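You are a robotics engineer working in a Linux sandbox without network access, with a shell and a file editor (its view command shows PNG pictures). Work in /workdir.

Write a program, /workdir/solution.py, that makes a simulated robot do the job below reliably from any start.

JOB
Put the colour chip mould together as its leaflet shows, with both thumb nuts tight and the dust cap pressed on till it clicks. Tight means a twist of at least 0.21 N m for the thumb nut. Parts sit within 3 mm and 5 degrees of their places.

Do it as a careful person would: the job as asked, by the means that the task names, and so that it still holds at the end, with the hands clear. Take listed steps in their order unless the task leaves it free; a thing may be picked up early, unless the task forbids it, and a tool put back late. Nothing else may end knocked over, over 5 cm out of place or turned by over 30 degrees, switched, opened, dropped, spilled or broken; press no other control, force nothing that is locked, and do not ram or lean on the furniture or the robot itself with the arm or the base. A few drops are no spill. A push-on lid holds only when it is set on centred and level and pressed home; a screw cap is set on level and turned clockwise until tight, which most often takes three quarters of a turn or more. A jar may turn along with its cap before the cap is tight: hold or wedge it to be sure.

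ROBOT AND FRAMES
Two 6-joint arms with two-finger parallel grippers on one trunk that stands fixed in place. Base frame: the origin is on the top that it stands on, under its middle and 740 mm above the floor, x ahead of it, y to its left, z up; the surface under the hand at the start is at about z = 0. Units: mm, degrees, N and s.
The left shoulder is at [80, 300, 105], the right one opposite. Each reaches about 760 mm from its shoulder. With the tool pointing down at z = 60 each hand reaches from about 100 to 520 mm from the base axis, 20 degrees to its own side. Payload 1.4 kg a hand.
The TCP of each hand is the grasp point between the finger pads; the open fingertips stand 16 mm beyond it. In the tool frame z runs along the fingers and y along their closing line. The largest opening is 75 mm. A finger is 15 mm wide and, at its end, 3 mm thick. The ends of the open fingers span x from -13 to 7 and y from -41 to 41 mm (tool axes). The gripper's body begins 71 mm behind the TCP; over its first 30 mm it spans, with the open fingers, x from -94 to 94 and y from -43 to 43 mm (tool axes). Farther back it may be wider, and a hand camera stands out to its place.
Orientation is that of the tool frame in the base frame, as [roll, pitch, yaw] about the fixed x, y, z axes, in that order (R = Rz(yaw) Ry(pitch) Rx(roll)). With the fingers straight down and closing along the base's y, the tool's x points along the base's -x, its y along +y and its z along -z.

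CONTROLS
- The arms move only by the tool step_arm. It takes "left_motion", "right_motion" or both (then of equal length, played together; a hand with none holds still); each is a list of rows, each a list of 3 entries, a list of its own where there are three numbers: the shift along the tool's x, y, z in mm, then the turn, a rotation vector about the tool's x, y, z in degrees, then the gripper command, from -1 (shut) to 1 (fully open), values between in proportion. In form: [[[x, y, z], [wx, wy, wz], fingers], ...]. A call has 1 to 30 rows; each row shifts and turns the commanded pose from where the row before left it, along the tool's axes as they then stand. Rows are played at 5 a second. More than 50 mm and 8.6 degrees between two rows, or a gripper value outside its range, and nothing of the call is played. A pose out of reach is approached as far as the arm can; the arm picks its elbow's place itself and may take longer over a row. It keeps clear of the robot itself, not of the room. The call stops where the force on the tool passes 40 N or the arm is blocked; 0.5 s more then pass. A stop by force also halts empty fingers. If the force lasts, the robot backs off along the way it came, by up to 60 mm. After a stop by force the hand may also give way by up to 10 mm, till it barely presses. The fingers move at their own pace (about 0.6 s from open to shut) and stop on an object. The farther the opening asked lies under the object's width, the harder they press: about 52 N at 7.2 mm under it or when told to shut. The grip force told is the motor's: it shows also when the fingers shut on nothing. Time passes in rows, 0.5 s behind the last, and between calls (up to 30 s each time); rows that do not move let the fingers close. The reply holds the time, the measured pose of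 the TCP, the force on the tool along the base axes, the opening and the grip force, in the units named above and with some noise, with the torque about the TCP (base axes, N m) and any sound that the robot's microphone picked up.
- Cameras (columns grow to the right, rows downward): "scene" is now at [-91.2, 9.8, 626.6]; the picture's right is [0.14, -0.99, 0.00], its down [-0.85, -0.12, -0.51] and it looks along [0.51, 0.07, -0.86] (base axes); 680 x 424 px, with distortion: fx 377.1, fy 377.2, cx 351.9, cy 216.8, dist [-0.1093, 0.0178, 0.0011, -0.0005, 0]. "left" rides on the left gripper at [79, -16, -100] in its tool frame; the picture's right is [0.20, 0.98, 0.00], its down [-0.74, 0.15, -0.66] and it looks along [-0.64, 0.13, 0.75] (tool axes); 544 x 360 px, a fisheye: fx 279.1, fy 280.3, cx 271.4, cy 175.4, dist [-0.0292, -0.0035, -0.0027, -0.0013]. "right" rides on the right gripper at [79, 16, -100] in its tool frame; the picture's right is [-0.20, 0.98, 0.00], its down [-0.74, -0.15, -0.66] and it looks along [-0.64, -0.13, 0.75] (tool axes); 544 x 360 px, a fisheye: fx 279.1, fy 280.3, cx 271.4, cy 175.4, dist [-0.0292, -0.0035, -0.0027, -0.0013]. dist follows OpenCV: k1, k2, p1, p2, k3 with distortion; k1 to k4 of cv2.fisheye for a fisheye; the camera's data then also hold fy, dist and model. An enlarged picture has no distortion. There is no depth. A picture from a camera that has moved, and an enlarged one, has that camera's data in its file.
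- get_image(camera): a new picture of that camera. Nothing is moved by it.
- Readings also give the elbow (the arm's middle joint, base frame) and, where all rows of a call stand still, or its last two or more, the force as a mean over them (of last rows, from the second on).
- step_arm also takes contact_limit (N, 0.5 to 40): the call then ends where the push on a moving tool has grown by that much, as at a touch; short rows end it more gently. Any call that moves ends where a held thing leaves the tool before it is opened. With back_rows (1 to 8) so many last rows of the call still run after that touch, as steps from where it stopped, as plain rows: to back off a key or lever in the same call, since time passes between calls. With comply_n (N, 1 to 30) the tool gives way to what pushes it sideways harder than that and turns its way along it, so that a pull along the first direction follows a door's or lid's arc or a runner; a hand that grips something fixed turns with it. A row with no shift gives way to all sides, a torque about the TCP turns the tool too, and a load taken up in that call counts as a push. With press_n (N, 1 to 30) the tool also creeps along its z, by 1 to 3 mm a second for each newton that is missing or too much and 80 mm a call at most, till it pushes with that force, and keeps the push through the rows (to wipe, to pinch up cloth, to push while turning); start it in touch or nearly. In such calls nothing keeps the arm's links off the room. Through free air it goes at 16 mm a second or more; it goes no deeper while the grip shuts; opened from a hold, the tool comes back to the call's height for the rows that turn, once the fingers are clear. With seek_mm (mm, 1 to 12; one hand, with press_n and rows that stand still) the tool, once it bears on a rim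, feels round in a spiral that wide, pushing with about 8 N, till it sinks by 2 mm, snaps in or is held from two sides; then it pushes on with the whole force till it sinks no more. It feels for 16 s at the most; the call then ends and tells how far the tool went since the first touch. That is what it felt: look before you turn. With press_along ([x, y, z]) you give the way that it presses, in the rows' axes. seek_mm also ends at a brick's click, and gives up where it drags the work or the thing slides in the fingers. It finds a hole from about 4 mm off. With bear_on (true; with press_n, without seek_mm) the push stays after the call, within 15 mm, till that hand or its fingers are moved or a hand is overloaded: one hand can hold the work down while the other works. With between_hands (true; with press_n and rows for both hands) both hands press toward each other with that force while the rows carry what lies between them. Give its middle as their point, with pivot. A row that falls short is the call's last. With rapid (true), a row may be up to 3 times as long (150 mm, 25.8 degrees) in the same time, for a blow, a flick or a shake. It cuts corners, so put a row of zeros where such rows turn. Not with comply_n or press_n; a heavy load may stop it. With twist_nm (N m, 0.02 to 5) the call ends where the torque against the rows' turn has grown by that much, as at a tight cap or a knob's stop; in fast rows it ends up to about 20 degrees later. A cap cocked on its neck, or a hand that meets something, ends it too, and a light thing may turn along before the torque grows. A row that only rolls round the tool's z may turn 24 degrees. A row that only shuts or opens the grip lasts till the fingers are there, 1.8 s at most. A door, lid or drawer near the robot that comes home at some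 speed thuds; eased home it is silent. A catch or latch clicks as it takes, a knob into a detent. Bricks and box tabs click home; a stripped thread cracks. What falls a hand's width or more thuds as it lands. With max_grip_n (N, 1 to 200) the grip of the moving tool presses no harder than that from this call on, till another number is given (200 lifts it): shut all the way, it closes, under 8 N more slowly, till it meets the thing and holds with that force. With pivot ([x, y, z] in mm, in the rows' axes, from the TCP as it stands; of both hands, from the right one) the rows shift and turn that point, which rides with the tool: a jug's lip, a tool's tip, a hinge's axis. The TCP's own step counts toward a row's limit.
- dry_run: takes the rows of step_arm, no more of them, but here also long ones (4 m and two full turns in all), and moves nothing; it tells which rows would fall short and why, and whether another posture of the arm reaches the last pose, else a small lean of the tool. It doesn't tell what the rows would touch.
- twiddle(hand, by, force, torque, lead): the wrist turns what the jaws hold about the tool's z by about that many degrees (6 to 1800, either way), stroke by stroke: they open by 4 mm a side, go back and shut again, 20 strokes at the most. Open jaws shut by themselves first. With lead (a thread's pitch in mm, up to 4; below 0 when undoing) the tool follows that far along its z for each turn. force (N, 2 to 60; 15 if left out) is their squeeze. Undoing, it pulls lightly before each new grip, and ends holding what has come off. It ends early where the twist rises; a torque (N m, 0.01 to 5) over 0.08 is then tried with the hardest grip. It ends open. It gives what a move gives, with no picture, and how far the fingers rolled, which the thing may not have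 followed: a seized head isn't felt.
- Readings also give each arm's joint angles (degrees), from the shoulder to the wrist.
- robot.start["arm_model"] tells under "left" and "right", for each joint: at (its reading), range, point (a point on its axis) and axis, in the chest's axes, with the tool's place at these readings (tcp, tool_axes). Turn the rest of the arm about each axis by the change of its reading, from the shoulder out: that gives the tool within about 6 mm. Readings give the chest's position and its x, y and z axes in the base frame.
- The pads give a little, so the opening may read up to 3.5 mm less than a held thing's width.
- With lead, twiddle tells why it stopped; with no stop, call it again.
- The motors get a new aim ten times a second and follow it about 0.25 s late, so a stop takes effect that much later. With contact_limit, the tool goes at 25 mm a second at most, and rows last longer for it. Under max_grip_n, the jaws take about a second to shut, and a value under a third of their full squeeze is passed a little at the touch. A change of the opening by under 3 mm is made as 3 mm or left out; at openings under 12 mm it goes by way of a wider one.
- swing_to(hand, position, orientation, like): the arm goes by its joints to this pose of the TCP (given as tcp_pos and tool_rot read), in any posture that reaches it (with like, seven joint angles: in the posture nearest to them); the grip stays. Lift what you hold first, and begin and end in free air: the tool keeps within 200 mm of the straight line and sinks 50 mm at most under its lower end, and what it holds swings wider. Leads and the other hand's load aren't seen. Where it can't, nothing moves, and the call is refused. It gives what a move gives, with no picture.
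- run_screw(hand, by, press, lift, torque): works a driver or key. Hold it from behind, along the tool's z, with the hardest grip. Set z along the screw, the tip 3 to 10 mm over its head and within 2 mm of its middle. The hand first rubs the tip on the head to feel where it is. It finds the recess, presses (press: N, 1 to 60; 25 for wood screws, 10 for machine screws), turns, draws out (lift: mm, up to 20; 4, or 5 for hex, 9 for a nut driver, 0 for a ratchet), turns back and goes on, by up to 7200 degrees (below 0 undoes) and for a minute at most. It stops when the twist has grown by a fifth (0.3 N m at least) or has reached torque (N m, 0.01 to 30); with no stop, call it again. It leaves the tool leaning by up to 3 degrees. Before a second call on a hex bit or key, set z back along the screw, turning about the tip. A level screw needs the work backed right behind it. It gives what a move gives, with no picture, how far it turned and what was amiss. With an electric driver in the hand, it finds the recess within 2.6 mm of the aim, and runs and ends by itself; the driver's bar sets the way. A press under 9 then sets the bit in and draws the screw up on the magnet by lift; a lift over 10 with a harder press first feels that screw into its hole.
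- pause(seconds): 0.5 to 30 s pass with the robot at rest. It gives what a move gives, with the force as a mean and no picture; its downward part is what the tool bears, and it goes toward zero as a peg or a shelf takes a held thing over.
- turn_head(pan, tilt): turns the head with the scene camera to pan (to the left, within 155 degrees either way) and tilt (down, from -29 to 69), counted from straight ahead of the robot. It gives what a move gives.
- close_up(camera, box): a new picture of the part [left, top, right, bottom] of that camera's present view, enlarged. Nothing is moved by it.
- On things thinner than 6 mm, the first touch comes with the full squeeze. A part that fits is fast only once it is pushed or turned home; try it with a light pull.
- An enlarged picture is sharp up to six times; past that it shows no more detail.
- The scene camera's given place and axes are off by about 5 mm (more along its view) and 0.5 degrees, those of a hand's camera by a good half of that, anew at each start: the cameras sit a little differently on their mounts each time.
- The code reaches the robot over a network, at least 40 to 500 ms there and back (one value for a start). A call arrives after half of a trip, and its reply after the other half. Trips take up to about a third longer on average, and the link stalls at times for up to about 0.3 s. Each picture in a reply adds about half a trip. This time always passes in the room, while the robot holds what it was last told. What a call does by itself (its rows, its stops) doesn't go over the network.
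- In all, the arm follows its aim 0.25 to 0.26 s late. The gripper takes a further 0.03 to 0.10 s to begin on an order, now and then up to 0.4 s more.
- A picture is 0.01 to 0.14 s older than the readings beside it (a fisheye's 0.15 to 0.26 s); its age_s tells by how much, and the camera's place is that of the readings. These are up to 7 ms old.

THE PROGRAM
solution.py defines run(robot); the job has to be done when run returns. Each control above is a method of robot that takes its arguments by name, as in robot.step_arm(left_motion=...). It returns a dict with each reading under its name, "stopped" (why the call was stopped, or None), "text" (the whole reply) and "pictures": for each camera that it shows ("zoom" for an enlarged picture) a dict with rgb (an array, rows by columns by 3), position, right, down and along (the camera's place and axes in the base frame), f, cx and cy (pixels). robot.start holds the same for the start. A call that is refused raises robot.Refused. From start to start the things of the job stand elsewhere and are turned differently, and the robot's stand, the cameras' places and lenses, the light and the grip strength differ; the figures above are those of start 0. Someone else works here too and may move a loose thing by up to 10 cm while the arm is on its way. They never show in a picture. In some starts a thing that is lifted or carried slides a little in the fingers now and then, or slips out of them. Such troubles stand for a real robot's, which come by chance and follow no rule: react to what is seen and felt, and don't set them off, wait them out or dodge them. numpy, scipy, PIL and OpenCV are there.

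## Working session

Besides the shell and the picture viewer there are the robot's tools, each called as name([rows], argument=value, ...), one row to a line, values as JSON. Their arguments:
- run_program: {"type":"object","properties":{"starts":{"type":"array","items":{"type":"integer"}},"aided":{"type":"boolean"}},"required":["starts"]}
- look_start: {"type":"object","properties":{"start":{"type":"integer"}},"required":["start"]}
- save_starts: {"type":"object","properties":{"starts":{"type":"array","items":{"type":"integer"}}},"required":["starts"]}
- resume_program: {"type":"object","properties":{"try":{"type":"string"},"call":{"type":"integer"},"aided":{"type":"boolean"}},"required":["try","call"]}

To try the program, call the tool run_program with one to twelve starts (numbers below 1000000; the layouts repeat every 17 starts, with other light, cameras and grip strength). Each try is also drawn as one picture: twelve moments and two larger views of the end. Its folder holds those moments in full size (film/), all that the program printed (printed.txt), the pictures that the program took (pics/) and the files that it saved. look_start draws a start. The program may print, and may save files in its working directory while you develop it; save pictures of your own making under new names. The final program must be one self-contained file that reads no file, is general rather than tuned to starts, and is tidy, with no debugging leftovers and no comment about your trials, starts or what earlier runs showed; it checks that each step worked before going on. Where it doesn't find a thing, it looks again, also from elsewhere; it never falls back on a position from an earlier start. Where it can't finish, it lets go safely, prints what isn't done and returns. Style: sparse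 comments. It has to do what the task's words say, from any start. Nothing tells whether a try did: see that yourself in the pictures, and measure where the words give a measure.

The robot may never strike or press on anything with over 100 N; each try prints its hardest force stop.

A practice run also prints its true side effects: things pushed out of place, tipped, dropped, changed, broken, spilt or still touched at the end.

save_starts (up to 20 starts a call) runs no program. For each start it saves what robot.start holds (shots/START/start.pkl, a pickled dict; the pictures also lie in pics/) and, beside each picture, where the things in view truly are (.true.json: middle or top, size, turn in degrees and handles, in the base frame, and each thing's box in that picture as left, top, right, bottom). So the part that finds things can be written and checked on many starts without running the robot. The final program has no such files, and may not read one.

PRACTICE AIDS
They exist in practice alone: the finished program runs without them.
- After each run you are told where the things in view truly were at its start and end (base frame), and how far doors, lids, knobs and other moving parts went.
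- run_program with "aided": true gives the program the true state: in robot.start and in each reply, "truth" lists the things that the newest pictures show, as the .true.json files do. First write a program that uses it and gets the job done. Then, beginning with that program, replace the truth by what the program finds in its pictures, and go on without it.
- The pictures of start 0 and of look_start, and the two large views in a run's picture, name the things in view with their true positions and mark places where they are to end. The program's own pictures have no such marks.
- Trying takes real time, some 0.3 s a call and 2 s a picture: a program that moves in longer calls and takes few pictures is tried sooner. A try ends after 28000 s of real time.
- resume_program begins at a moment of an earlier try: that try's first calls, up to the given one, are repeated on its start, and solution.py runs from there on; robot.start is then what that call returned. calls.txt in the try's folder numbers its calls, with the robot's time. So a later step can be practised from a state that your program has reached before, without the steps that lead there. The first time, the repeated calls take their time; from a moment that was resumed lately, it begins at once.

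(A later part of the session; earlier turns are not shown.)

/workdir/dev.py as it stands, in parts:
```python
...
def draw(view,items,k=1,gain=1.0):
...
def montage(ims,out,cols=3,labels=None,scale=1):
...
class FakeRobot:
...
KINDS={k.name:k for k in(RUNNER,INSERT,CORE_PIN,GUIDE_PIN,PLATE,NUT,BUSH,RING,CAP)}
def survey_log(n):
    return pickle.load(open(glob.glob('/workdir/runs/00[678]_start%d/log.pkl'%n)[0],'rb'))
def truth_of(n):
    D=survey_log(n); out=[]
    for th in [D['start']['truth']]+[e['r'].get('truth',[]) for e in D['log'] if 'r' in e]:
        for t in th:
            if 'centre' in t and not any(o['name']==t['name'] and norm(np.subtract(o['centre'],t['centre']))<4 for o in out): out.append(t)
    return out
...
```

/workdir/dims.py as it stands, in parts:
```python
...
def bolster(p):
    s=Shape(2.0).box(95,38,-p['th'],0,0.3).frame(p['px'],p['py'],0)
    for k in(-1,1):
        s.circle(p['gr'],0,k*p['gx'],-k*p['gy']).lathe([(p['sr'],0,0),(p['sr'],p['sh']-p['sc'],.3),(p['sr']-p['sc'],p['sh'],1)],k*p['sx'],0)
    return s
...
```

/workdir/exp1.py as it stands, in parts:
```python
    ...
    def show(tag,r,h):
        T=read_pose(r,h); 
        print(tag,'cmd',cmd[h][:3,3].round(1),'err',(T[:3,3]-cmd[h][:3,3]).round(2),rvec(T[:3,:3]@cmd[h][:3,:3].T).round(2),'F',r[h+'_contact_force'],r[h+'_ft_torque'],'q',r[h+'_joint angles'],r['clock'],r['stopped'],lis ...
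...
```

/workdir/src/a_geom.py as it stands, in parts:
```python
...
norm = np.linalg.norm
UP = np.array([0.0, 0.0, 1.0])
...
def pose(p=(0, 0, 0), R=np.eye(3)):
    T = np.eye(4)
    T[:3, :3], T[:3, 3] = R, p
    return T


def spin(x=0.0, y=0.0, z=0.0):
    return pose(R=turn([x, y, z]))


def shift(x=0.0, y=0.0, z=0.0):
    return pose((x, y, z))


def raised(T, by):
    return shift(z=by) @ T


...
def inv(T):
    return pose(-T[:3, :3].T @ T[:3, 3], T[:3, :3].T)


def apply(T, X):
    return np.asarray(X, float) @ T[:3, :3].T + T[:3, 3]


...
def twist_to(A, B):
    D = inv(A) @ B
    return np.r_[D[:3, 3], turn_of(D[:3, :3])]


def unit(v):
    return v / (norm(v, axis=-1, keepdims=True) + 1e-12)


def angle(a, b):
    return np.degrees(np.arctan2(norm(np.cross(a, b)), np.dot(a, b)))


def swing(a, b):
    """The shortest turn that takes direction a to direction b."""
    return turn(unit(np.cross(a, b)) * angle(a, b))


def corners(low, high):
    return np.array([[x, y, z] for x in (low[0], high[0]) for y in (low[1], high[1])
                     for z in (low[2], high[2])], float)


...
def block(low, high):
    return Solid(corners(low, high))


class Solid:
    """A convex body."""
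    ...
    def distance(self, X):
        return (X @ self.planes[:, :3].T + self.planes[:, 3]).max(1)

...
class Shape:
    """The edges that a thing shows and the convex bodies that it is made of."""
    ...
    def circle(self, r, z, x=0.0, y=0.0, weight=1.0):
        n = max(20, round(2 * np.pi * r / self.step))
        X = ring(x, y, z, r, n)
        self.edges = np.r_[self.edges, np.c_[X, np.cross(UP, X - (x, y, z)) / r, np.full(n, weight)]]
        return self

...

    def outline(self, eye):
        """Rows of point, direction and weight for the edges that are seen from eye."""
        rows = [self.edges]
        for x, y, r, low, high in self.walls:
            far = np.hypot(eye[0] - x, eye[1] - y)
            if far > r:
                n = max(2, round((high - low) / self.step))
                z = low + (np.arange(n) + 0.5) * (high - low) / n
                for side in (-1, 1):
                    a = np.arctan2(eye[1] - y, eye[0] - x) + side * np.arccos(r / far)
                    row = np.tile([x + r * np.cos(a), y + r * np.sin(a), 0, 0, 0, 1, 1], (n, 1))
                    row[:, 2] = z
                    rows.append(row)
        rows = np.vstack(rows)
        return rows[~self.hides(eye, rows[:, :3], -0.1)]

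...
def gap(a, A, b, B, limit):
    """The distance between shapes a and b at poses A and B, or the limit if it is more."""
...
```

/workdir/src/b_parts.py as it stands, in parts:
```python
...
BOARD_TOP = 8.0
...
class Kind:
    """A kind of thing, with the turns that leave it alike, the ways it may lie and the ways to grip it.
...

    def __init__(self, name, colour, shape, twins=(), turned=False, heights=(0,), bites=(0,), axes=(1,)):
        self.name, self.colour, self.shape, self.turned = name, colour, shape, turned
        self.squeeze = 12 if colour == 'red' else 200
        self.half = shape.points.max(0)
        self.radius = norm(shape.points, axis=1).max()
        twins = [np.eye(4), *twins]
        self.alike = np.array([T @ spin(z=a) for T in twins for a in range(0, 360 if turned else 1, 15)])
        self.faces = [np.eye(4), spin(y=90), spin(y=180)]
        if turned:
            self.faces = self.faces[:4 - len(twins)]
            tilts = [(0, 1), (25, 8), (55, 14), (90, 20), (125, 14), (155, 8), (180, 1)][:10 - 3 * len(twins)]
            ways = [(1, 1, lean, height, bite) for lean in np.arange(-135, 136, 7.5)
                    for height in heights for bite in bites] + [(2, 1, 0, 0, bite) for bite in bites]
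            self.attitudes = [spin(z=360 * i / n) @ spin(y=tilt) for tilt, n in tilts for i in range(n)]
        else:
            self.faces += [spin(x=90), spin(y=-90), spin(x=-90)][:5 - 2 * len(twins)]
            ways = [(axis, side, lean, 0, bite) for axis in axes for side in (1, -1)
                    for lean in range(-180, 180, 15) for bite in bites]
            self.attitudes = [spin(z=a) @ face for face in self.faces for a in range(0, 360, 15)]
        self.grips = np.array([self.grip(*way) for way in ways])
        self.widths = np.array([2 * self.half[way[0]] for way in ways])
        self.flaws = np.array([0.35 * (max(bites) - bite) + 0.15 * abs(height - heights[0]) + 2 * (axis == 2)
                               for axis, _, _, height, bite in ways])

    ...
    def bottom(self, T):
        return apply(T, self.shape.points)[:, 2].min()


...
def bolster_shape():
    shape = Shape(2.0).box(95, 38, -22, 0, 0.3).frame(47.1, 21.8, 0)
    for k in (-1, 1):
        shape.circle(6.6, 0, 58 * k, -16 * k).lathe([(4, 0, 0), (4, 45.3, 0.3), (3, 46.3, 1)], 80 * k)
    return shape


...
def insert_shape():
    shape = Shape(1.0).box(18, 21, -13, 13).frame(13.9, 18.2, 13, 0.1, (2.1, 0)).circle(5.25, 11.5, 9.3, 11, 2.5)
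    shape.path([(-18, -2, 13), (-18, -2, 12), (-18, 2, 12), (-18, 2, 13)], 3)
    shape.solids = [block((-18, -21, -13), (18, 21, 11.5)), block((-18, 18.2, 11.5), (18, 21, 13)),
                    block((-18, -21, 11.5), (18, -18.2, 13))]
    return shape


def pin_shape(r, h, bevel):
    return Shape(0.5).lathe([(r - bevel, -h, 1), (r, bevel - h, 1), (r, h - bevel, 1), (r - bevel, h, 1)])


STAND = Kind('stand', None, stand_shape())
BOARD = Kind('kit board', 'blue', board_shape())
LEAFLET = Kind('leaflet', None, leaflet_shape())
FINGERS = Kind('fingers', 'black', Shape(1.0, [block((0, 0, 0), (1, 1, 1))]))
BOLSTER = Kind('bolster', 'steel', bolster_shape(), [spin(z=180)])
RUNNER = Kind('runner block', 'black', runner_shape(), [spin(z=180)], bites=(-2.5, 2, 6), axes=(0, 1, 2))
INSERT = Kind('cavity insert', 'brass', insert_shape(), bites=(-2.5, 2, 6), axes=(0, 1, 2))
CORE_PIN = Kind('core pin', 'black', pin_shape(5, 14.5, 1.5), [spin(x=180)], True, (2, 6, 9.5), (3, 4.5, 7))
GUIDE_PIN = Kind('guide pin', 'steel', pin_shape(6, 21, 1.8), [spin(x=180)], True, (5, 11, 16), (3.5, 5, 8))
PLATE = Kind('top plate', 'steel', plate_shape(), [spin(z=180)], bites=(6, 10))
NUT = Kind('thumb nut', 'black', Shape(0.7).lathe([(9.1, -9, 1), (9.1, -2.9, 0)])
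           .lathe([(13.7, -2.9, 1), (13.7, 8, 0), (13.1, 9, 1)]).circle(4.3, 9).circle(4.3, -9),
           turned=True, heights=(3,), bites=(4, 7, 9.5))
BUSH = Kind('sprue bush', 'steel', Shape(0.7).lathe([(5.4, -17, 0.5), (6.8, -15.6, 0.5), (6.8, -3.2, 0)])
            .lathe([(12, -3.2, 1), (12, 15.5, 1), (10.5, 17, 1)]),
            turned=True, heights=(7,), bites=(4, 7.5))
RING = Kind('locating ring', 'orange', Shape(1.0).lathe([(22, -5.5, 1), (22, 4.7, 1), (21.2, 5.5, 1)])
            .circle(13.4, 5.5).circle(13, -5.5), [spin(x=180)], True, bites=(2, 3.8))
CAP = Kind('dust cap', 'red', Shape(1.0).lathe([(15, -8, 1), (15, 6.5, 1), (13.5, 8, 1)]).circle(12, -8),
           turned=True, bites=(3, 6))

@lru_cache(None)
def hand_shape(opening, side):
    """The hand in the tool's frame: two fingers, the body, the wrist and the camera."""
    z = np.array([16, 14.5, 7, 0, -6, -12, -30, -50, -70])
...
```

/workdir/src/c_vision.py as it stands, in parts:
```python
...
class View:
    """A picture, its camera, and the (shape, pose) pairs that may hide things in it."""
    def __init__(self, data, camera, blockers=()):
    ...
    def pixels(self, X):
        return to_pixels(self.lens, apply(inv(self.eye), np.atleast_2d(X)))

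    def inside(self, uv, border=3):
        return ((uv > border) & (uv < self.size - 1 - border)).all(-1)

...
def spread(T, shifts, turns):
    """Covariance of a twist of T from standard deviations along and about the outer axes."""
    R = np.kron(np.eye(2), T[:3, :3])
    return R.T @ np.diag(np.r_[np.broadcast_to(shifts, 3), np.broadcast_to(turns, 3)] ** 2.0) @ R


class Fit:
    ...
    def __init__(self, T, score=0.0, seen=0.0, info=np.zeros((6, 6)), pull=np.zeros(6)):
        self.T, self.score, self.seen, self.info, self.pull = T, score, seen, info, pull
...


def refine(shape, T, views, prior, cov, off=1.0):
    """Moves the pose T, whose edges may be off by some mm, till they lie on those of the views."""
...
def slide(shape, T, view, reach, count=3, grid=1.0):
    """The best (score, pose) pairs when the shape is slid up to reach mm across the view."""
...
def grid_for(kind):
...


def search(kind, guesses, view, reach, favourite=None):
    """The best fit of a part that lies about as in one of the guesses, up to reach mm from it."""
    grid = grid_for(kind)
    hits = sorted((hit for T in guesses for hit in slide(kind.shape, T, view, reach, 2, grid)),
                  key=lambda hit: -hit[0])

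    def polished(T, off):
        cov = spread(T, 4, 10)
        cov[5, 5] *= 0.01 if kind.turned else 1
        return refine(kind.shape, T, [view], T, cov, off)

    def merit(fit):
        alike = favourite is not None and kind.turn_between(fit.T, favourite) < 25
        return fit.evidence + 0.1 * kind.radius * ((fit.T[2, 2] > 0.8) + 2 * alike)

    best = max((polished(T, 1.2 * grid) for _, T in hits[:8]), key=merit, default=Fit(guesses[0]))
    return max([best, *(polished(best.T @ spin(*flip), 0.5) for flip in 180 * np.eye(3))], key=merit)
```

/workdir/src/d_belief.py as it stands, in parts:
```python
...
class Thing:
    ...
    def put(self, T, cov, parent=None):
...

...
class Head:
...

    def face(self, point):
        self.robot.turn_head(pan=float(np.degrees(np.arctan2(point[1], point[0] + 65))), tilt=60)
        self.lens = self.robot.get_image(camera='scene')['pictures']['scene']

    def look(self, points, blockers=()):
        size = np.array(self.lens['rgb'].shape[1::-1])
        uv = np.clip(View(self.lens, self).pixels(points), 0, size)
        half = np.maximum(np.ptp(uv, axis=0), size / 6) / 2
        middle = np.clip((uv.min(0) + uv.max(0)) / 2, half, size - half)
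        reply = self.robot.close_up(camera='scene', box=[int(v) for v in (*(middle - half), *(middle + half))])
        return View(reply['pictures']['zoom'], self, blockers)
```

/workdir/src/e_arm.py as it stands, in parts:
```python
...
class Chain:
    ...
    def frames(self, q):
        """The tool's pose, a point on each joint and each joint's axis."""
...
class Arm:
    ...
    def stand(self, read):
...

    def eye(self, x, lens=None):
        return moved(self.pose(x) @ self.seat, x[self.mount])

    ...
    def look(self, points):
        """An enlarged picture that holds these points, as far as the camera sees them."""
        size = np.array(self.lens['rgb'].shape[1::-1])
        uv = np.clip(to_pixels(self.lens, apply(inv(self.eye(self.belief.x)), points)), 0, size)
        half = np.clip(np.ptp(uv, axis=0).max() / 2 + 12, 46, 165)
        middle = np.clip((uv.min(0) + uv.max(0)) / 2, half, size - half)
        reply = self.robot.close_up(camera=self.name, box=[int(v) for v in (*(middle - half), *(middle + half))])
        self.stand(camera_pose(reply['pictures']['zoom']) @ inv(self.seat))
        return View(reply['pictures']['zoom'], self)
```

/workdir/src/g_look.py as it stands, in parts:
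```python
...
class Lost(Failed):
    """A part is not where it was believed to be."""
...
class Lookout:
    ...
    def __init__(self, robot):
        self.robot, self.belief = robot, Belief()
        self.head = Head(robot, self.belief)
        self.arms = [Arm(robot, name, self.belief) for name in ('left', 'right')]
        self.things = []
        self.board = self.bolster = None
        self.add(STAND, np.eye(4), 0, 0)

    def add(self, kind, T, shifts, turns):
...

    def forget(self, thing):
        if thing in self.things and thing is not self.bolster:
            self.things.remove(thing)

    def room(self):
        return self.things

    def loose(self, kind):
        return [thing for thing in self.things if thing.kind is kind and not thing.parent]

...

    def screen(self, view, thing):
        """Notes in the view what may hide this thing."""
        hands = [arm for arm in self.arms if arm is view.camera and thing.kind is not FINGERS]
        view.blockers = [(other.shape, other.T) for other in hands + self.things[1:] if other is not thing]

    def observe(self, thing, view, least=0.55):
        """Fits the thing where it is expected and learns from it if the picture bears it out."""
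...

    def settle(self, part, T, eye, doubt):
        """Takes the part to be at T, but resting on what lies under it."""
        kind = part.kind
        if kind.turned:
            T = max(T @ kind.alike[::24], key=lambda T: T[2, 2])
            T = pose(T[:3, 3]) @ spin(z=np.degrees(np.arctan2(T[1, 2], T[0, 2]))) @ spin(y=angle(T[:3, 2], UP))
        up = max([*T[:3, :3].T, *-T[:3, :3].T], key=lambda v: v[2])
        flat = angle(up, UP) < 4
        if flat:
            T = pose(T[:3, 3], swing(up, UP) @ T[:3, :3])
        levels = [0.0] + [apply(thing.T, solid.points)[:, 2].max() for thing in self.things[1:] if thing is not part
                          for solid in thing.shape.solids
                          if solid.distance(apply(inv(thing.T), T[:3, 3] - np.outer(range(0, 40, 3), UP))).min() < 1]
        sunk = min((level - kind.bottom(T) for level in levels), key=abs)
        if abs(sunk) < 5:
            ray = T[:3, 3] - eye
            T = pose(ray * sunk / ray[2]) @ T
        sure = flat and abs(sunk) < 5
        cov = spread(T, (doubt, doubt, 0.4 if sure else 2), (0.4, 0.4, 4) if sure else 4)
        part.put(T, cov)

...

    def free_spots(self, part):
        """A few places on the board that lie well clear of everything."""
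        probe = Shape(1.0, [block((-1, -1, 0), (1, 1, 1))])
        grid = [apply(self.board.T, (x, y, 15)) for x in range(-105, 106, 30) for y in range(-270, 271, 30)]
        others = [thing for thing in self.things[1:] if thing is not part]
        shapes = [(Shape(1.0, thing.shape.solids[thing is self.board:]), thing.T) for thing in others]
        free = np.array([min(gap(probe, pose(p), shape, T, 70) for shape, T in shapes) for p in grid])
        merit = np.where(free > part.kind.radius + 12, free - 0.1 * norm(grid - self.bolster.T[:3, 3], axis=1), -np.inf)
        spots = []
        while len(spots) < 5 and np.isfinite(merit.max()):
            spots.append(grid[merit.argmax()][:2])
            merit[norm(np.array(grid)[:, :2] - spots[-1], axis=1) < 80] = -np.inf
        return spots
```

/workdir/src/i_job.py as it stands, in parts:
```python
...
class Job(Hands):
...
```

View /workdir/v/a.png

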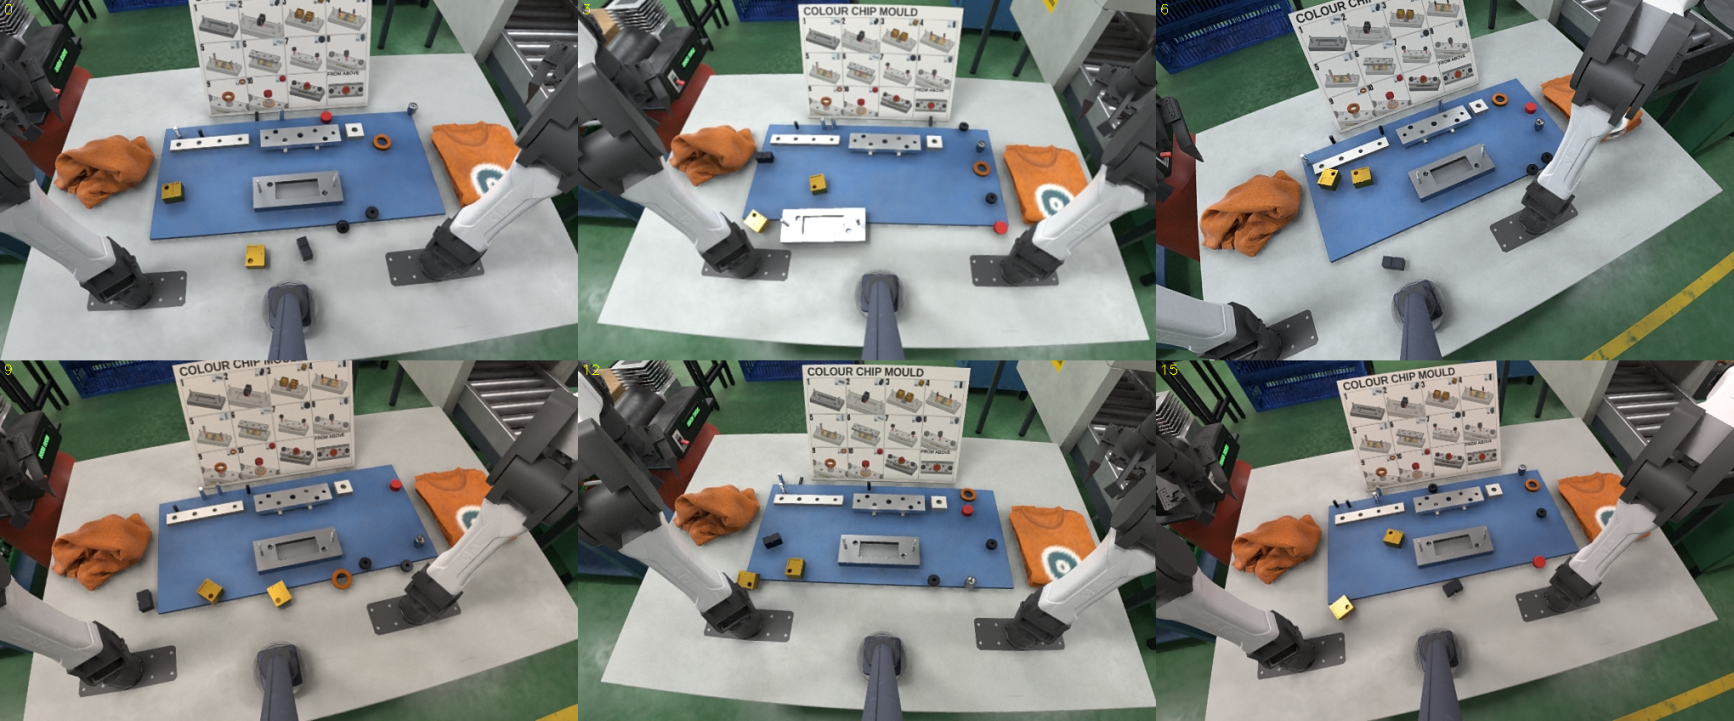

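```bash
cd /workdir && sed -n 28,45p exp3.py; cat > t.py <<'E'
from dev import *
D=survey_log(3)
montage([e['pic']['rgb'] for e in D['log'] if e['tag']=='tile'][::-1],'v/a.png',3,scale=.85)
E
python3 t.py
```

```text
    def at(n,i=0): return [t['centre'] for t in th if t['name']==n][i]
    by=at('top plate')[1]+20
    def park(h):
        s=1 if h=='left' else -1
        dy=np.clip(by+s*500-s*300,-300,300); a=np.degrees(np.arcsin(dy/330))
        return tool([60+330*np.cos(np.radians(a)),s*300+dy,190],a,-20)
    for h in cmd: go(h,park(h))
    robot.turn_head(pan=float(np.degrees(np.arctan2(by,380))),tilt=60)
    p=robot.get_image(camera='scene')['pictures']['scene']; log.append(dict(tag='scene',pic=p))
    for x in(130,390):
        for y in(-250,0,250):
            c=np.array([[x+a,by+y+b,z] for a in(-130,130) for b in(-135,135) for z in(0,50)])
            uv=project(p,apply(inv(cam_pose(p)),c)); lo=np.clip(uv.min(0),0,[680,424]);hi=np.clip(uv.max(0),0,[680,424])
            z=robot.close_up(camera='scene',box=[int(lo[0]),int(lo[1]),int(hi[0]),int(hi[1])])
            log.append(dict(tag='tile',pic=z['pictures']['zoom']))
    rng=np.random.default_rng(int(abs(at('dust cap')[0])) if any(t['name']=='dust cap' for t in th) else 0)
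    for h in cmd:
        s=1 if h=='left' else -1
```

View /workdir/v/a.png

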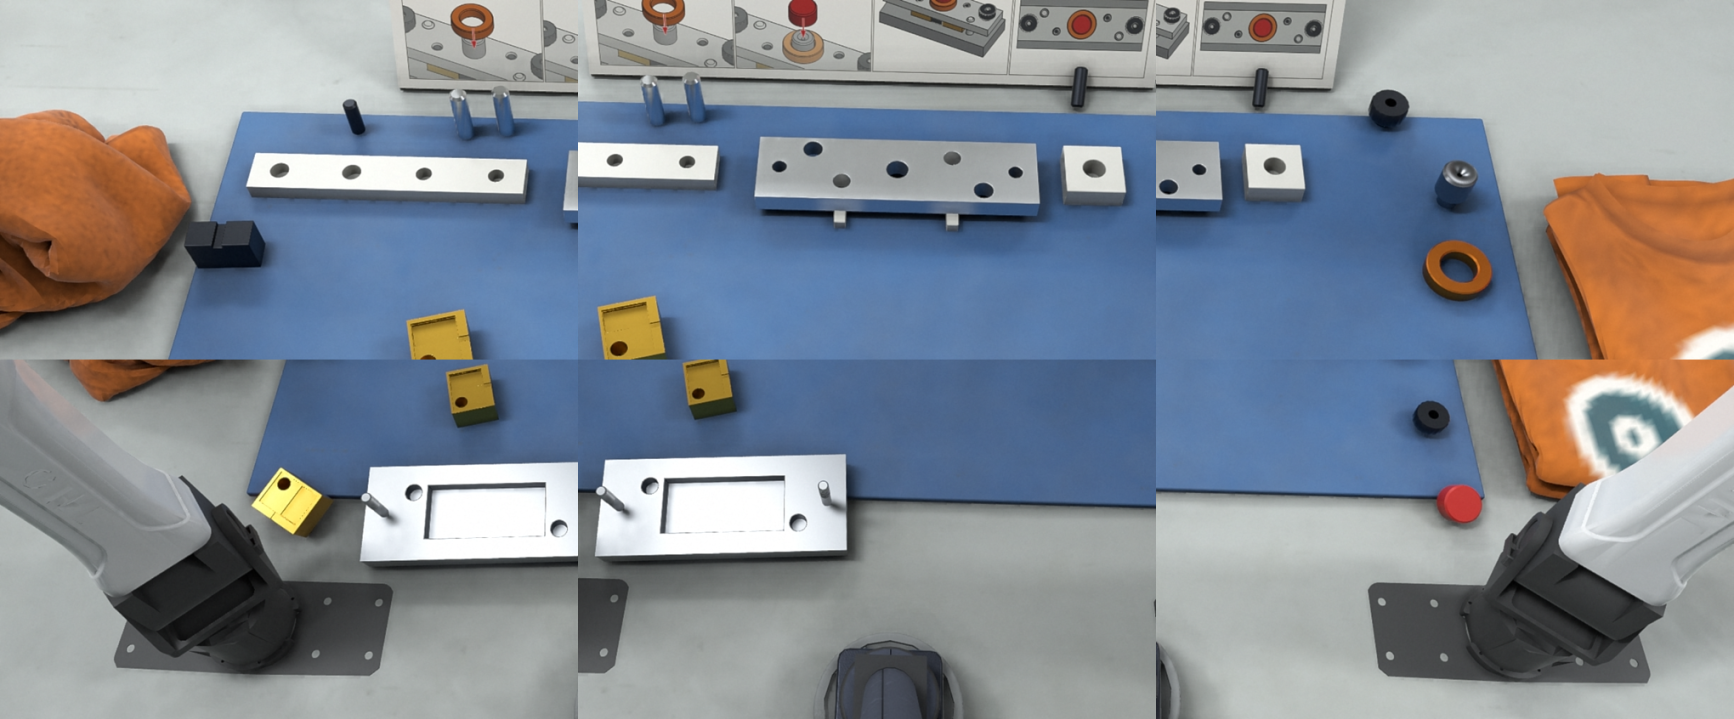

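```bash
cd /workdir && python3 - <<'E'
s=open('src/a_geom.py').read()
s=s.replace('''    def outline(self, eye):''','''    def join(self, other, T):
        moves = other.edges.copy()
        moves[:, :3], moves[:, 3:6] = apply(T, moves[:, :3]), moves[:, 3:6] @ T[:3, :3].T
        moves[:, 6] *= other.step / self.step
        self.edges = np.r_[self.edges, moves]
        self.solids += [Solid(apply(T, solid.points)) for solid in other.solids]
        return self

    def outline(self, eye):''').replace('moves','rows')
open('src/a_geom.py','w').write(s)

s=open('src/b_parts.py').read()
i=s.index('    def __init__(self, name, colour'); j=s.index('        self.grips = np.array')
s=s[:i]+'''    def __init__(self, name, colour, shape, twins=(), turned=False, heights=(0,), bites=(0,), axes=(1,), count=1):
        self.name, self.colour, self.shape, self.turned, self.count = name, colour, shape, turned, count
        self.squeeze = 12 if colour == 'red' else 200
        self.half = shape.points.max(0)
        self.radius = norm(shape.points, axis=1).max()
        twins = [np.eye(4), *twins]
        self.alike = np.array([T @ spin(z=a) for T in twins for a in range(0, 360 if turned else 1, 15)])
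        self.faces = [np.eye(4), spin(y=90), spin(y=180)]
        if turned:
            self.faces = self.faces[:4 - len(twins)]
            tilts = [(0, 1), (25, 8), (55, 14), (90, 20), (125, 14), (155, 8), (180, 1)][:10 - 3 * len(twins)]
            ways = [(1, 1, lean, height, bite) for lean in np.arange(-135, 136, 7.5)
                    for height in heights for bite in bites] + [(2, 1, 0, 0, bite) for bite in bites]
            attitudes = [spin(z=360 * i / n) @ spin(y=tilt) for tilt, n in tilts for i in range(n)]
        else:
            self.faces += [spin(x=90), spin(y=-90), spin(x=-90)][:5 - 2 * len(twins)]
            self.faces = self.faces if len(axes) > 1 else self.faces[:1]
            ways = [(axis, side, lean, 0, bite) for axis in axes for side in (1, -1)
                    for lean in range(-180, 180, 15) for bite in bites]
            attitudes = [spin(z=a) @ face for face in self.faces
                         for a in np.arange(0, 360 if len(axes) > 1 else 180, 400 / self.radius)]
        self.stances = [raised(T, -self.bottom(T)) for T in attitudes]
'''+s[j:]
s=s.replace("insert_shape(), bites=(-2.5, 2, 6), axes=(0, 1, 2))","insert_shape(), bites=(-2.5, 2, 6), axes=(0, 1, 2), count=2)")
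s=s.replace("CORE_PIN = Kind('core pin', 'black', pin_shape(5, 14.5, 1.5), [spin(x=180)], True, (2, 6, 9.5), (3, 4.5, 7))","CORE_PIN = Kind('core pin', 'black', pin_shape(5, 14.5, 1.5), [spin(x=180)], True, (2, 6, 9.5), (3, 4.5, 7), count=2)")
s=s.replace("(5, 11, 16), (3.5, 5, 8))","(5, 11, 16), (3.5, 5, 8), count=2)")
s=s.replace("turned=True, heights=(3,), bites=(4, 7, 9.5))","turned=True, heights=(3,), bites=(4, 7, 9.5), count=2)")
s=s.replace('''FINGERS = Kind('fingers', 'black', Shape(1.0, [block((0, 0, 0), (1, 1, 1))]))
''','''FINGERS, CLOTH = (Kind(name, None, Shape(1.0, [block((0, 0, 0), (1, 1, 1))])) for name in ('fingers', 'cloth'))
''')
s=s.replace('''

@lru_cache(None)''','''PARTS = (PLATE, INSERT, RING, CAP, RUNNER, NUT, BUSH, GUIDE_PIN, CORE_PIN)


@lru_cache(None)''')
open('src/b_parts.py','w').write(s)

s=open('src/c_vision.py').read()
s=s.replace('''    def inside(self, uv, border=3):''','''    def ray(self, uv):
        """The direction to a pixel of an enlarged picture."""
        return unit(self.eye[:3, :3] @ np.r_[(uv - (self.lens['cx'], self.lens['cy'])) / self.lens['f'], 1])

    def at_height(self, point, z):
        """The point at height z that is seen behind or before this one."""
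        eye = self.eye[:3, 3]
        return eye + (point - eye) * (z - eye[2]) / (point[..., 2:] - eye[2])

    def tint(self, colour):
        hue, depth, light = cv2.split(cv2.cvtColor(cv2.blur(self.rgb, (3, 3)) / 255, cv2.COLOR_RGB2HSV))
        tints = {'brass': (np.abs(hue - 50) < 18) & (depth > 0.35), 'orange': (np.abs(hue - 23) < 13) & (depth > 0.5),
                 'red': (np.abs(hue - 180) > 166) & (depth > 0.45), 'black': light < 0.33}
        tints['steel'] = ~np.any([tints['brass'], tints['orange'], tints['red'], light < 0.15], 0)
        tints['blue'] = (np.abs(hue - 215) < 25) & (depth > 0.3) & (light > 0.25)
        return tints[colour]

    def cover(self, bodies, margin=0):
        """A mask of where these convex bodies, given by their corners, lie in the picture."""
        mask = np.zeros(self.rgb.shape[:2], np.uint8)
        for points in bodies:
            points = points[apply(inv(self.eye), points)[:, 2] > 20]
            if len(points):
                hull = cv2.convexHull(np.clip(self.pixels(points), -2e4, 2e4).astype(np.int32))
                cv2.fillConvexPoly(mask, hull, 1)
                cv2.polylines(mask, [hull], True, 1, 1 + int(2 * margin))
        return mask > 0

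    def patches(self, colour, z):
        """The convex outlines at height z of the large patches of a colour on the table, the largest first."""
        x, y = np.meshgrid(np.arange(-50, 560, 2.0), np.arange(-760, 760, 2.0))
        uv = self.pixels(np.c_[x.ravel(), y.ravel(), np.full(x.size, z)]).reshape(*x.shape, 2)
        plan = cv2.remap(self.tint(colour).astype(np.uint8), uv.astype(np.float32), None, cv2.INTER_NEAREST)
        plan = cv2.morphologyEx(plan, cv2.MORPH_OPEN, np.ones((3, 3)))
        rims = [rim for rim in cv2.findContours(plan, cv2.RETR_EXTERNAL, cv2.CHAIN_APPROX_SIMPLE)[0]
                if cv2.contourArea(rim) > 1200]
        return [(2 * cv2.convexHull(rim)[:, 0] + (x[0, 0], y[0, 0])).astype(np.float32)
                for rim in sorted(rims, key=cv2.contourArea, reverse=True)]

    def busy(self):
        """A mask of the sharp edges."""
        slope = np.sqrt(sum(cv2.Sobel(self.tone, cv2.CV_32F, *d) ** 2 for d in ((1, 0), (0, 1))).sum(2)) / 8
        return slope > 4 + 2 * self.grain

    def inside(self, uv, border=3):''')
s=s.replace('''    hits = sorted((hit for T in guesses for hit in slide(kind.shape, T, view, reach, 2, grid)),
                  key=lambda hit: -hit[0])
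''','''    hits = sorted(((score, pose(view.at_height(T[:3, 3], guess[2, 3]), T[:3, :3])) for guess in guesses
                   for score, T in slide(shape, guess, view, reach, 2, grid)), key=lambda hit: -hit[0])
''')
s=s.replace("def search(kind, guesses, view, reach, favourite=None):","def search(kind, guesses, view, reach, favourite=None, shape=None):")
s=s.replace("    grid = grid_for(kind)\n    hits = sorted(((","    grid, shape = grid_for(kind), shape or kind.shape\n    hits = sorted(((")
s=s.replace("return refine(kind.shape, T, [view], T, cov, off)","return refine(shape, T, [view], T, cov, off)")
s=s.replace('''    return max([best, *(polished(best.T @ spin(*flip), 0.5) for flip in 180 * np.eye(3))], key=merit)''','''    flips = 180 * np.eye(3) if len(kind.faces) > 1 else []
    return max([best, *(polished(best.T @ spin(*flip), 0.5) for flip in flips)], key=merit)''')
open('src/c_vision.py','w').write(s)

s=open('src/d_belief.py').read()
s=s.replace('''    def face(self, point):
        self.robot.turn_head(pan=float(np.degrees(np.arctan2(point[1], point[0] + 65))), tilt=60)
        self.lens = self.robot.get_image(camera='scene')['pictures']['scene']

    def look(self, points, blockers=()):''','''    def face(self, point):
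        self.robot.turn_head(pan=float(np.degrees(np.arctan2(point[1], point[0] + 65))), tilt=60)
        self.lens = self.robot.get_image(camera='scene')['pictures']['scene']
        return View(self.lens, self)

    def look(self, points):''').replace("return View(reply['pictures']['zoom'], self, blockers)","return View(reply['pictures']['zoom'], self)")
open('src/d_belief.py','w').write(s)

s=open('src/e_arm.py').read()
s=s.replace('''    def eye(self, x, lens=None):''','''    def bodies(self):
        """Corners of convex bodies that hold the links and the hand."""
        joints, ball = self.chain.frames(self.q)[1], corners([-42] * 3, [42] * 3)
        return ([np.r_[a + ball, b + ball] for a, b in zip(joints[1:4], joints[2:5])]
                + [apply(self.T, solid.points) for solid in self.shape.solids])

    def eye(self, x, lens=None):''')
open('src/e_arm.py','w').write(s)

s=open('src/g_look.py').read()
i=s.index('    def settle('); j=s.index('    def free_spots(')
s=s[:i]+'''    def floors(self, point, part=None):
        """The heights of the tops that lie under a point."""
        plumb = point - np.outer(range(0, 60, 3), UP)
        return [0.0] + [apply(thing.T, solid.points)[:, 2].max() for thing in self.things[1:]
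                        if thing is not part and (thing.parent or thing.kind in (BOARD, BOLSTER, PLATE))
                        for solid in thing.shape.solids if solid.distance(apply(inv(thing.T), plumb)).min() < 0.5]

    def settle(self, part, T, view, doubt):
        """Takes the part to be at T, but resting on what lies under it."""
        kind = part.kind
        if kind.turned:
            T = max(T @ kind.alike[::24], key=lambda T: T[2, 2])
            T = pose(T[:3, 3]) @ spin(z=np.degrees(np.arctan2(T[1, 2], T[0, 2]))) @ spin(y=angle(T[:3, 2], UP))
        up = max([*T[:3, :3].T, *-T[:3, :3].T], key=lambda v: v[2])
        flat = angle(up, UP) < 4
        if flat:
            T = pose(T[:3, 3], swing(up, UP) @ T[:3, :3])
        levels = self.floors(T[:3, 3], part) + ([BOARD_TOP + 8] if kind is PLATE else [])
        sunk = min((level - kind.bottom(T) for level in levels), key=abs)
        if abs(sunk) < doubt + 1:
            T = pose(view.at_height(T[:3, 3], T[2, 3] + sunk), T[:3, :3])
        sure = flat and abs(sunk) < doubt + 1
        part.put(T, spread(T, (doubt, doubt, 0.4 if sure else 2), (0.4, 0.4, 4) if sure else 4))

    @staticmethod
    def guesses(kind, view, point, floor):
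        """All the ways that a part may lie on that floor and be seen at this point."""
        return [pose(view.at_height(point, floor + T[2, 3]), T[:3, :3]) for T in kind.stances]

    def inspect(self, arm, part):
        """Finds from close by how a loose part lies, and whether a missing one lies near it."""
        kind, at = part.kind, part.T[:3, 3]
        view = arm.look(at + corners([-kind.radius - 25] * 3, [kind.radius + 25] * 3) * (1, 1, 0.3))
        self.screen(view, part)
        fit = search(kind, [part.T, *self.guesses(kind, view, at, kind.bottom(part.T))], view, 20, part.T)
        if not self.plausible(kind, fit, view, part):
            raise Lost(part)
        self.settle(part, fit.T, view, 4)
        if not self.observe(part, view):
            raise Lost(part)
        for other in PARTS[1:]:
            self.scan(other, [view], least=0.68)

    def plausible(self, kind, fit, view, part=None):
        """Whether a fit has clear edges and the right colour, and stands where nothing else does."""
        body = view.cover([apply(fit.T, solid.points) for solid in kind.shape.solids])
        others = [thing for thing in self.things if thing is not part and thing.kind in PARTS]
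        return (fit.score > 0.5 and fit.seen > kind.radius and view.tint(kind.colour)[body].mean() > 0.3
                and all(gap(kind.shape, fit.T, thing.shape, thing.T, 0) > -4 for thing in others))

    def seeds(self, kind, view, strict):
        """Points, each with the floor under it, where edges of this kind's colour are not yet explained."""
        scale = view.scale(view.at_height(view.eye[:3, 3] + view.eye[:3, 2], 10))
        known = [thing for thing in self.things if thing.kind in (STAND, LEAFLET)
                 or strict and (thing is not self.bolster and thing.parent is None or kind is not BOLSTER)]
        bodies = [apply(thing.T, solid.points) for thing in known
                  for solid in thing.shape.solids[thing.kind in (STAND, BOARD):]]
        rim = apply(self.board.T, self.board.shape.solids[0].points)
        bodies += [np.r_[[a, b]] for a in rim for b in rim if 100 < norm(a - b) < 645]
        arms = [body for arm in self.arms for body in arm.bodies()[-7 * (arm is view.camera):]]
        free = ~view.cover(bodies, 3 * scale) & ~view.cover(arms, 3 * scale)
        tint = cv2.dilate(view.tint(kind.colour).astype(np.uint8), np.ones((5, 5))) > 0
        size = max(kind.radius, 12) * scale
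        density = cv2.GaussianBlur((view.busy() & free & tint).astype(np.float32), (0, 0), 0.45 * size)
        found = []
        while len(found) < 8 and density.max() * size > 1.2:
            v, u = np.unravel_index(density.argmax(), density.shape)
            cv2.circle(density, (int(u), int(v)), int(1.2 * size), 0, -1)
            ray = view.ray(np.array([u, v]))
            if ray[2] < -0.3:
                line = [view.at_height(view.eye[:3, 3] + ray, z) for z in range(75, 9, -5)]
                point = next((p for p in line if p[2] < max(self.floors(p)) + 12), line[-1])
                if -30 < point[0] < 540 and abs(point[1] - self.board.T[1, 3]) < 500:
                    found.append((point, min(max(self.floors(point)), BOARD_TOP if kind is BOLSTER else 99)))
        return found

    def candidates(self, kind, views, strict, shape=None):
        """Fits of this kind in the views, the best first; places that have misled before count less."""
        found = []
        for view in views:
            self.screen(view, self.bolster if kind is BOLSTER else None)
            for point, floor in self.seeds(kind, view, strict):
                fit = search(kind, self.guesses(kind, view, point, floor), view, 0.7 * kind.radius + 4, None, shape)
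                doubts = sum(norm(fit.T[:3, 3] - spot) < 20 for other, spot in self.misled if other is kind)
                found.append((fit.evidence - 0.12 * doubts * fit.seen, fit, view))
        return [(fit, view) for merit, fit, view in sorted(found, key=lambda entry: -entry[0]) if merit > 0]

    def scan(self, kind, views, strict=True, least=0.56):
        """Adds the missing parts of this kind that the views show."""
        missing = kind.count - sum(thing.kind is kind for thing in self.things)
        for fit, view in self.candidates(kind, views, strict) if missing else ():
            if missing and fit.score > least and self.plausible(kind, fit, view):
                missing -= 1
                part = self.add(kind, fit.T, 0, 0)
                self.settle(part, fit.T, view, 10)
                self.observe(part, view, 0.5)

    def locate_bolster(self, views):
        """Finds the bolster with all that it carries."""
        shape = Shape(2.0).join(BOLSTER.shape, np.eye(4))
        shape.walls = BOLSTER.shape.walls
        for thing in self.things:
            if self.bolster and self.bolster.carries(thing):
                shape.join(thing.shape, inv(self.bolster.T) @ thing.T)
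        for fit, view in self.candidates(BOLSTER, views, True, shape)[:1]:
            if fit.score > 0.55:
                self.bolster = self.bolster or self.add(BOLSTER, fit.T, 0, 0)
                self.settle(self.bolster, min(fit.T @ BOLSTER.alike, key=lambda T: norm(twist_to(T, self.bolster.T)[3:])),
                            view, 10)
                self.observe(self.bolster, view, 0.45)
                return True
        return False

    def locate_board(self, view):
        patches = view.patches('blue', BOARD_TOP)
        if patches:
            middle, size, yaw = cv2.minAreaRect(patches[0])
            T = shift(*middle) @ spin(z=(yaw + 90 * (size[0] > size[1]) + 90) % 180 - 90)
            self.board = self.board or self.add(BOARD, T, 0, 0)
            self.board.put(T, spread(T, (8, 12, 0), (0, 0, 1.5)))
        return bool(patches)

    def locate_cloths(self, view):
        """Notes the heaps of cloth beside the board as mounds."""
        for rim in view.patches('orange', 0):
            rim, layers = np.c_[rim, np.zeros(len(rim))], []
            for z, share in ((0, 0.95), (35, 0.9), (70, 0.7)):
                cut = cv2.intersectConvexConvex(*(np.float32(view.at_height(rim, h)[:, :2]) for h in (0, z + 1)))[1]
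                if cut is not None:
                    layers += [(*p, z) for p in cut.mean(0) + share * (cut[:, 0] - cut.mean(0))]
            if layers[-1][2]:
                self.add(CLOTH, np.eye(4), 0, 0).shape = Shape(4.0, [Solid(layers)])

'''+s[j:]
s=s.replace('''        self.things = []
        self.board''','''        self.things, self.misled = [], []
        self.board''')
s=s.replace('''        if thing in self.things and thing is not self.bolster:
            self.things.remove(thing)
''','''        self.things.remove(thing)
        self.misled.append((thing.kind, thing.T[:3, 3]))
''')
s=s.replace('''        hands = [arm for arm in self.arms if arm is view.camera and thing.kind is not FINGERS]
        view.blockers = [(other.shape, other.T) for other in hands + self.things[1:] if other is not thing]
''','''        hands = [arm for arm in self.arms if arm is view.camera and (thing is None or thing.kind is not FINGERS)]
        view.blockers = [(other.shape, other.T) for other in hands + self.things[1:] if other not in (thing, *apart)]
''').replace("def screen(self, view, thing):","def screen(self, view, thing, apart=()):")
s=s.replace("            self.screen(view, self.bolster if kind is BOLSTER else None)\n","            self.screen(view, None, self.mould() if kind is BOLSTER else ())\n")
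s=s.replace('''        known = [thing for thing in self.things if thing.kind in (STAND, LEAFLET)
                 or strict and (thing is not self.bolster and thing.parent is None or kind is not BOLSTER)]
''','''        known = [thing for thing in self.things if thing.kind in (STAND, LEAFLET)
                 or strict and not (kind is BOLSTER and thing in self.mould())]
''')
s=s.replace('''        shape = Shape(2.0).join(BOLSTER.shape, np.eye(4))
        shape.walls = BOLSTER.shape.walls
        for thing in self.things:
            if self.bolster and self.bolster.carries(thing):
                shape.join(thing.shape, inv(self.bolster.T) @ thing.T)
''','''        shape = bolster_shape()
        for thing in self.mould()[1:]:
            shape.join(thing.shape, inv(self.bolster.T) @ thing.T)
''')
s=s.replace('''    def loose(self, kind):''','''    def mould(self):
        """The bolster and the parts that sit on it."""
        return [self.bolster] + [thing for thing in self.things if isinstance(thing.parent, Thing)]

    def loose(self, kind):''')
open('src/g_look.py','w').write(s)
E
cat > tscan.py <<'E'
from dev import *
import time
def offline(n):
    D=survey_log(n); R=FakeRobot(0); R.start=D['start']; J=Job(R)
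    pics=[e['pic'] for e in D['log'] if e['tag'] in('scene','tile')]
    th=truth_of(n); by=[t for t in th if t['name']=='top plate'][0]['centre'][1]+20
    for arm in J.arms:
        h=np.degrees(np.arcsin(np.clip(by+200*arm.side,-300,300)/330))
        arm.stand(shift(60,300*arm.side)@spin(z=h)@shift(330,0,190)@spin(y=160))
    t0=time.time()
    first=View(D['start']['pictures']['scene'],J.head); J.locate_board(first); b0=J.board.T[:2,3]
    scene=View(pics[0],J.head)
    J.locate_board(scene); ok=J.observe(J.board,scene,0.45)
    L=J.add(LEAFLET,J.board.T@shift(182,0,2),(8,25,0),(0,0,3)); ok2=J.observe(L,scene,0.45)
    J.locate_cloths(scene)
    views=[View(p,J.head) for p in pics[1:]]
    J.locate_bolster(views)
    for k in PARTS: J.scan(k,views)
    out='%d t%.0f board0 %s board %s %s leaf %s %s |'%(n,time.time()-t0,np.round(b0-(315,by)),np.round(J.board.T[:2,3]-(315,by)),ok,np.round(L.T[:2,3]-(497,by)),ok2)
    worst=0
    for t in th:
        k=KINDS.get(t['name'],BOLSTER if 'bolster' in t['name'] else None)
        if not k: continue
        c=np.array(t['centre'])-(0,0,12*(k is BOLSTER))
        P=min((p for p in J.things if p.kind is k),key=lambda p:norm(p.T[:3,3]-c),default=None)
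        if P is None or norm(P.T[:3,3]-c)>18: out+=' MISS %s %s'%(k.name,c.round()); continue
        tilt=angle(P.T[:3,2],UP); tt=t['tilt']
        if len(k.alike)==48: tilt=min(tilt,180-tilt); tt=min(tt,180-tt)
        worst=max(worst,norm(P.T[:3,3]-c))
        if abs(tilt-tt)>10: out+=' tilt %s %d/%d'%(k.name,tilt,tt)
        elif k is INSERT and abs((np.degrees(np.arctan2(P.T[1,0],P.T[0,0]))-t['yaw']+180)%360-180)>10: out+=' yaw insert'
    print(out,'n',len(J.things),'worst %.0f'%worst,flush=True)
    ims=[]
    for v in [scene]+views[::-1]:
        v.eye=J.head.eye(J.belief.x,v.lens); v.blockers=[]
        im=draw(v,[(p.shape,p.T,(0,255,0) if p.kind in PARTS else (255,0,255)) for p in J.things[1:] if p.kind is not CLOTH])
        m=v.cover([s.points for p in J.things if p.kind is CLOTH for s in p.shape.solids]+[b for a in J.arms for b in a.bodies()]+[s.points for s in STAND.shape.solids[1:]])
        im[m]=im[m]*.6+(0,90,0); ims.append(im)
    montage(ims[1:],'v/s%d.png'%n,3,scale=.85); montage(ims[:1],'v/w%d.png'%n,1)
    return J,views
if __name__=='__main__':
    for n in sys.argv[1:]: offline(int(n))
E
(python3 tscan.py 3 0 1 2 4 5 6 7 8 > v/1.txt 2>&1 &  python3 tscan.py 9 10 11 12 13 14 15 16 > v/2.txt 2>&1; wait); cat v/1.txt v/2.txt | cut -c1-260
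```

```text
Still running in the background as job /tmp/bash_jobs.1000/6148c668901c (pid 3209).
```

```bash
cd /workdir && cat v/1.txt v/2.txt | cut -c1-260; nproc; top -bn1 | head -12
```

```text
3 t305 board0 [4. 7.] board [5. 2.] True leaf [8. 1.] True | MISS core pin [448. 246.  23.] MISS cavity insert [154. 288.  19.] MISS thumb nut [ 231. -268.   17.] n 19 worst 17
9 t301 board0 [-7.  6.] board [3. 2.] True leaf [-2. -1.] True | MISS guide pin [451. 115.  29.] MISS cavity insert [150. -26.  18.] MISS guide pin [458.  73.  29.] MISS thumb nut [ 156. -316.   10.] n 19 worst 11
10 t283 board0 [-9. -5.] board [ 2. -4.] True leaf [ -4. -18.] True | MISS guide pin [487. 268.   6.] MISS core pin [187. -64.  23.] n 19 worst 14
2
top - 22:20:19 up  2:32,  0 users,  load average: 2.18, 1.90, 1.06
Tasks: 84 total, 3 running, 81 sleep, 0 d-sleep, 0 stopped, 0 zombie
%Cpu(s): 97.7 us,  0.0 sy,  0.0 ni,  0.0 id,  0.0 wa,  0.0 hi,  0.0 si,  2.3 st 
MiB Mem :   3984.7 total,   2971.3 free,   1001.9 used,    231.8 buff/cache     
MiB Swap:      0.0 total,      0.0 free,      0.0 used.   2982.8 avail Mem 

  PID USER      PR  NI    VIRT    RES    SHR S  %CPU  %MEM     TIME+ COMMAND
 3214 agent     20   0  985960 533236  52184 R  96.9  13.1   9:41.97 python3.13
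 3215 agent     20   0  738420 285844  52184 R  92.0   7.0   9:42.38 python3.13
    1 root      10 -10   65548  13344   9960 S   0.0   0.3   0:33.77 process_a+
    2 root      20   0       0      0      0 S   0.0   0.0   0:00.00 kthreadd
    3 root      20   0       0      0      0 S   0.0   0.0   0:00.00 pool_work+
```

```bash
cd /workdir && kill -- -$(cat /tmp/bash_jobs.1000/6148c668901c/pid); cat > t.py <<'E'
from tscan import *
import cProfile,pstats,dev
dev.PARTS=(INSERT,NUT)
import tscan; tscan.PARTS=dev.PARTS
pr=cProfile.Profile();pr.enable();offline(4);pr.disable()
pstats.Stats(pr).sort_stats('cumtime').print_stats(18)
E
OMP_NUM_THREADS=1 python3 t.py 2>&1 | cut -c1-130 | grep -v "^$"
```

```text
4 t116 board0 [ 2. -1.] board [6. 1.] True leaf [  9. -26.] True | MISS cavity insert [265. 240.  21.] MISS guide pin [446. 298.  
         41309534 function calls (40758973 primitive calls) in 116.407 seconds
   Ordered by: cumulative time
   List reduced from 534 to 18 due to restriction <18>
   ncalls  tottime  percall  cumtime  percall filename:lineno(function)
        1    0.035    0.035  116.407  116.407 /workdir/tscan.py:3(offline)
        3    0.019    0.006  112.651   37.550 /workdir/src/g_look.py:137(candidates)
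      114    0.004    0.000  110.961    0.973 /workdir/src/c_vision.py:204(search)
        2    0.000    0.000   78.578   39.289 /workdir/src/g_look.py:148(scan)
     1163    1.616    0.001   64.638    0.056 /workdir/src/c_vision.py:150(refine)
    18682    0.381    0.000   63.462    0.003 /workdir/src/c_vision.py:96(outline)
     1128    0.012    0.000   62.929    0.056 /workdir/src/c_vision.py:210(polished)
   121417    0.675    0.000   55.062    0.000 /workdir/src/a_geom.py:194(hides)
   282991   16.213    0.000   54.282    0.000 /workdir/src/a_geom.py:114(hides)
347059/213869    0.125    0.000   52.239    0.000 {built-in method builtins.max}
     1026    0.004    0.000   52.141    0.051 /workdir/src/c_vision.py:219(<genexpr>)
     9371   13.710    0.001   48.573    0.005 /workdir/src/c_vision.py:179(slide)
849374/432926    0.494    0.000   48.242    0.000 {built-in method builtins.sorted}
    18534    0.096    0.000   47.971    0.003 /workdir/src/c_vision.py:207(<genexpr>)
    18682    0.384    0.000   42.835    0.002 /workdir/src/c_vision.py:89(hidden)
        1    0.000    0.000   35.993   35.993 /workdir/src/g_look.py:158(locate_bolster)
     9256   12.159    0.001   19.193    0.002 /workdir/src/c_vision.py:108(crossings)
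```

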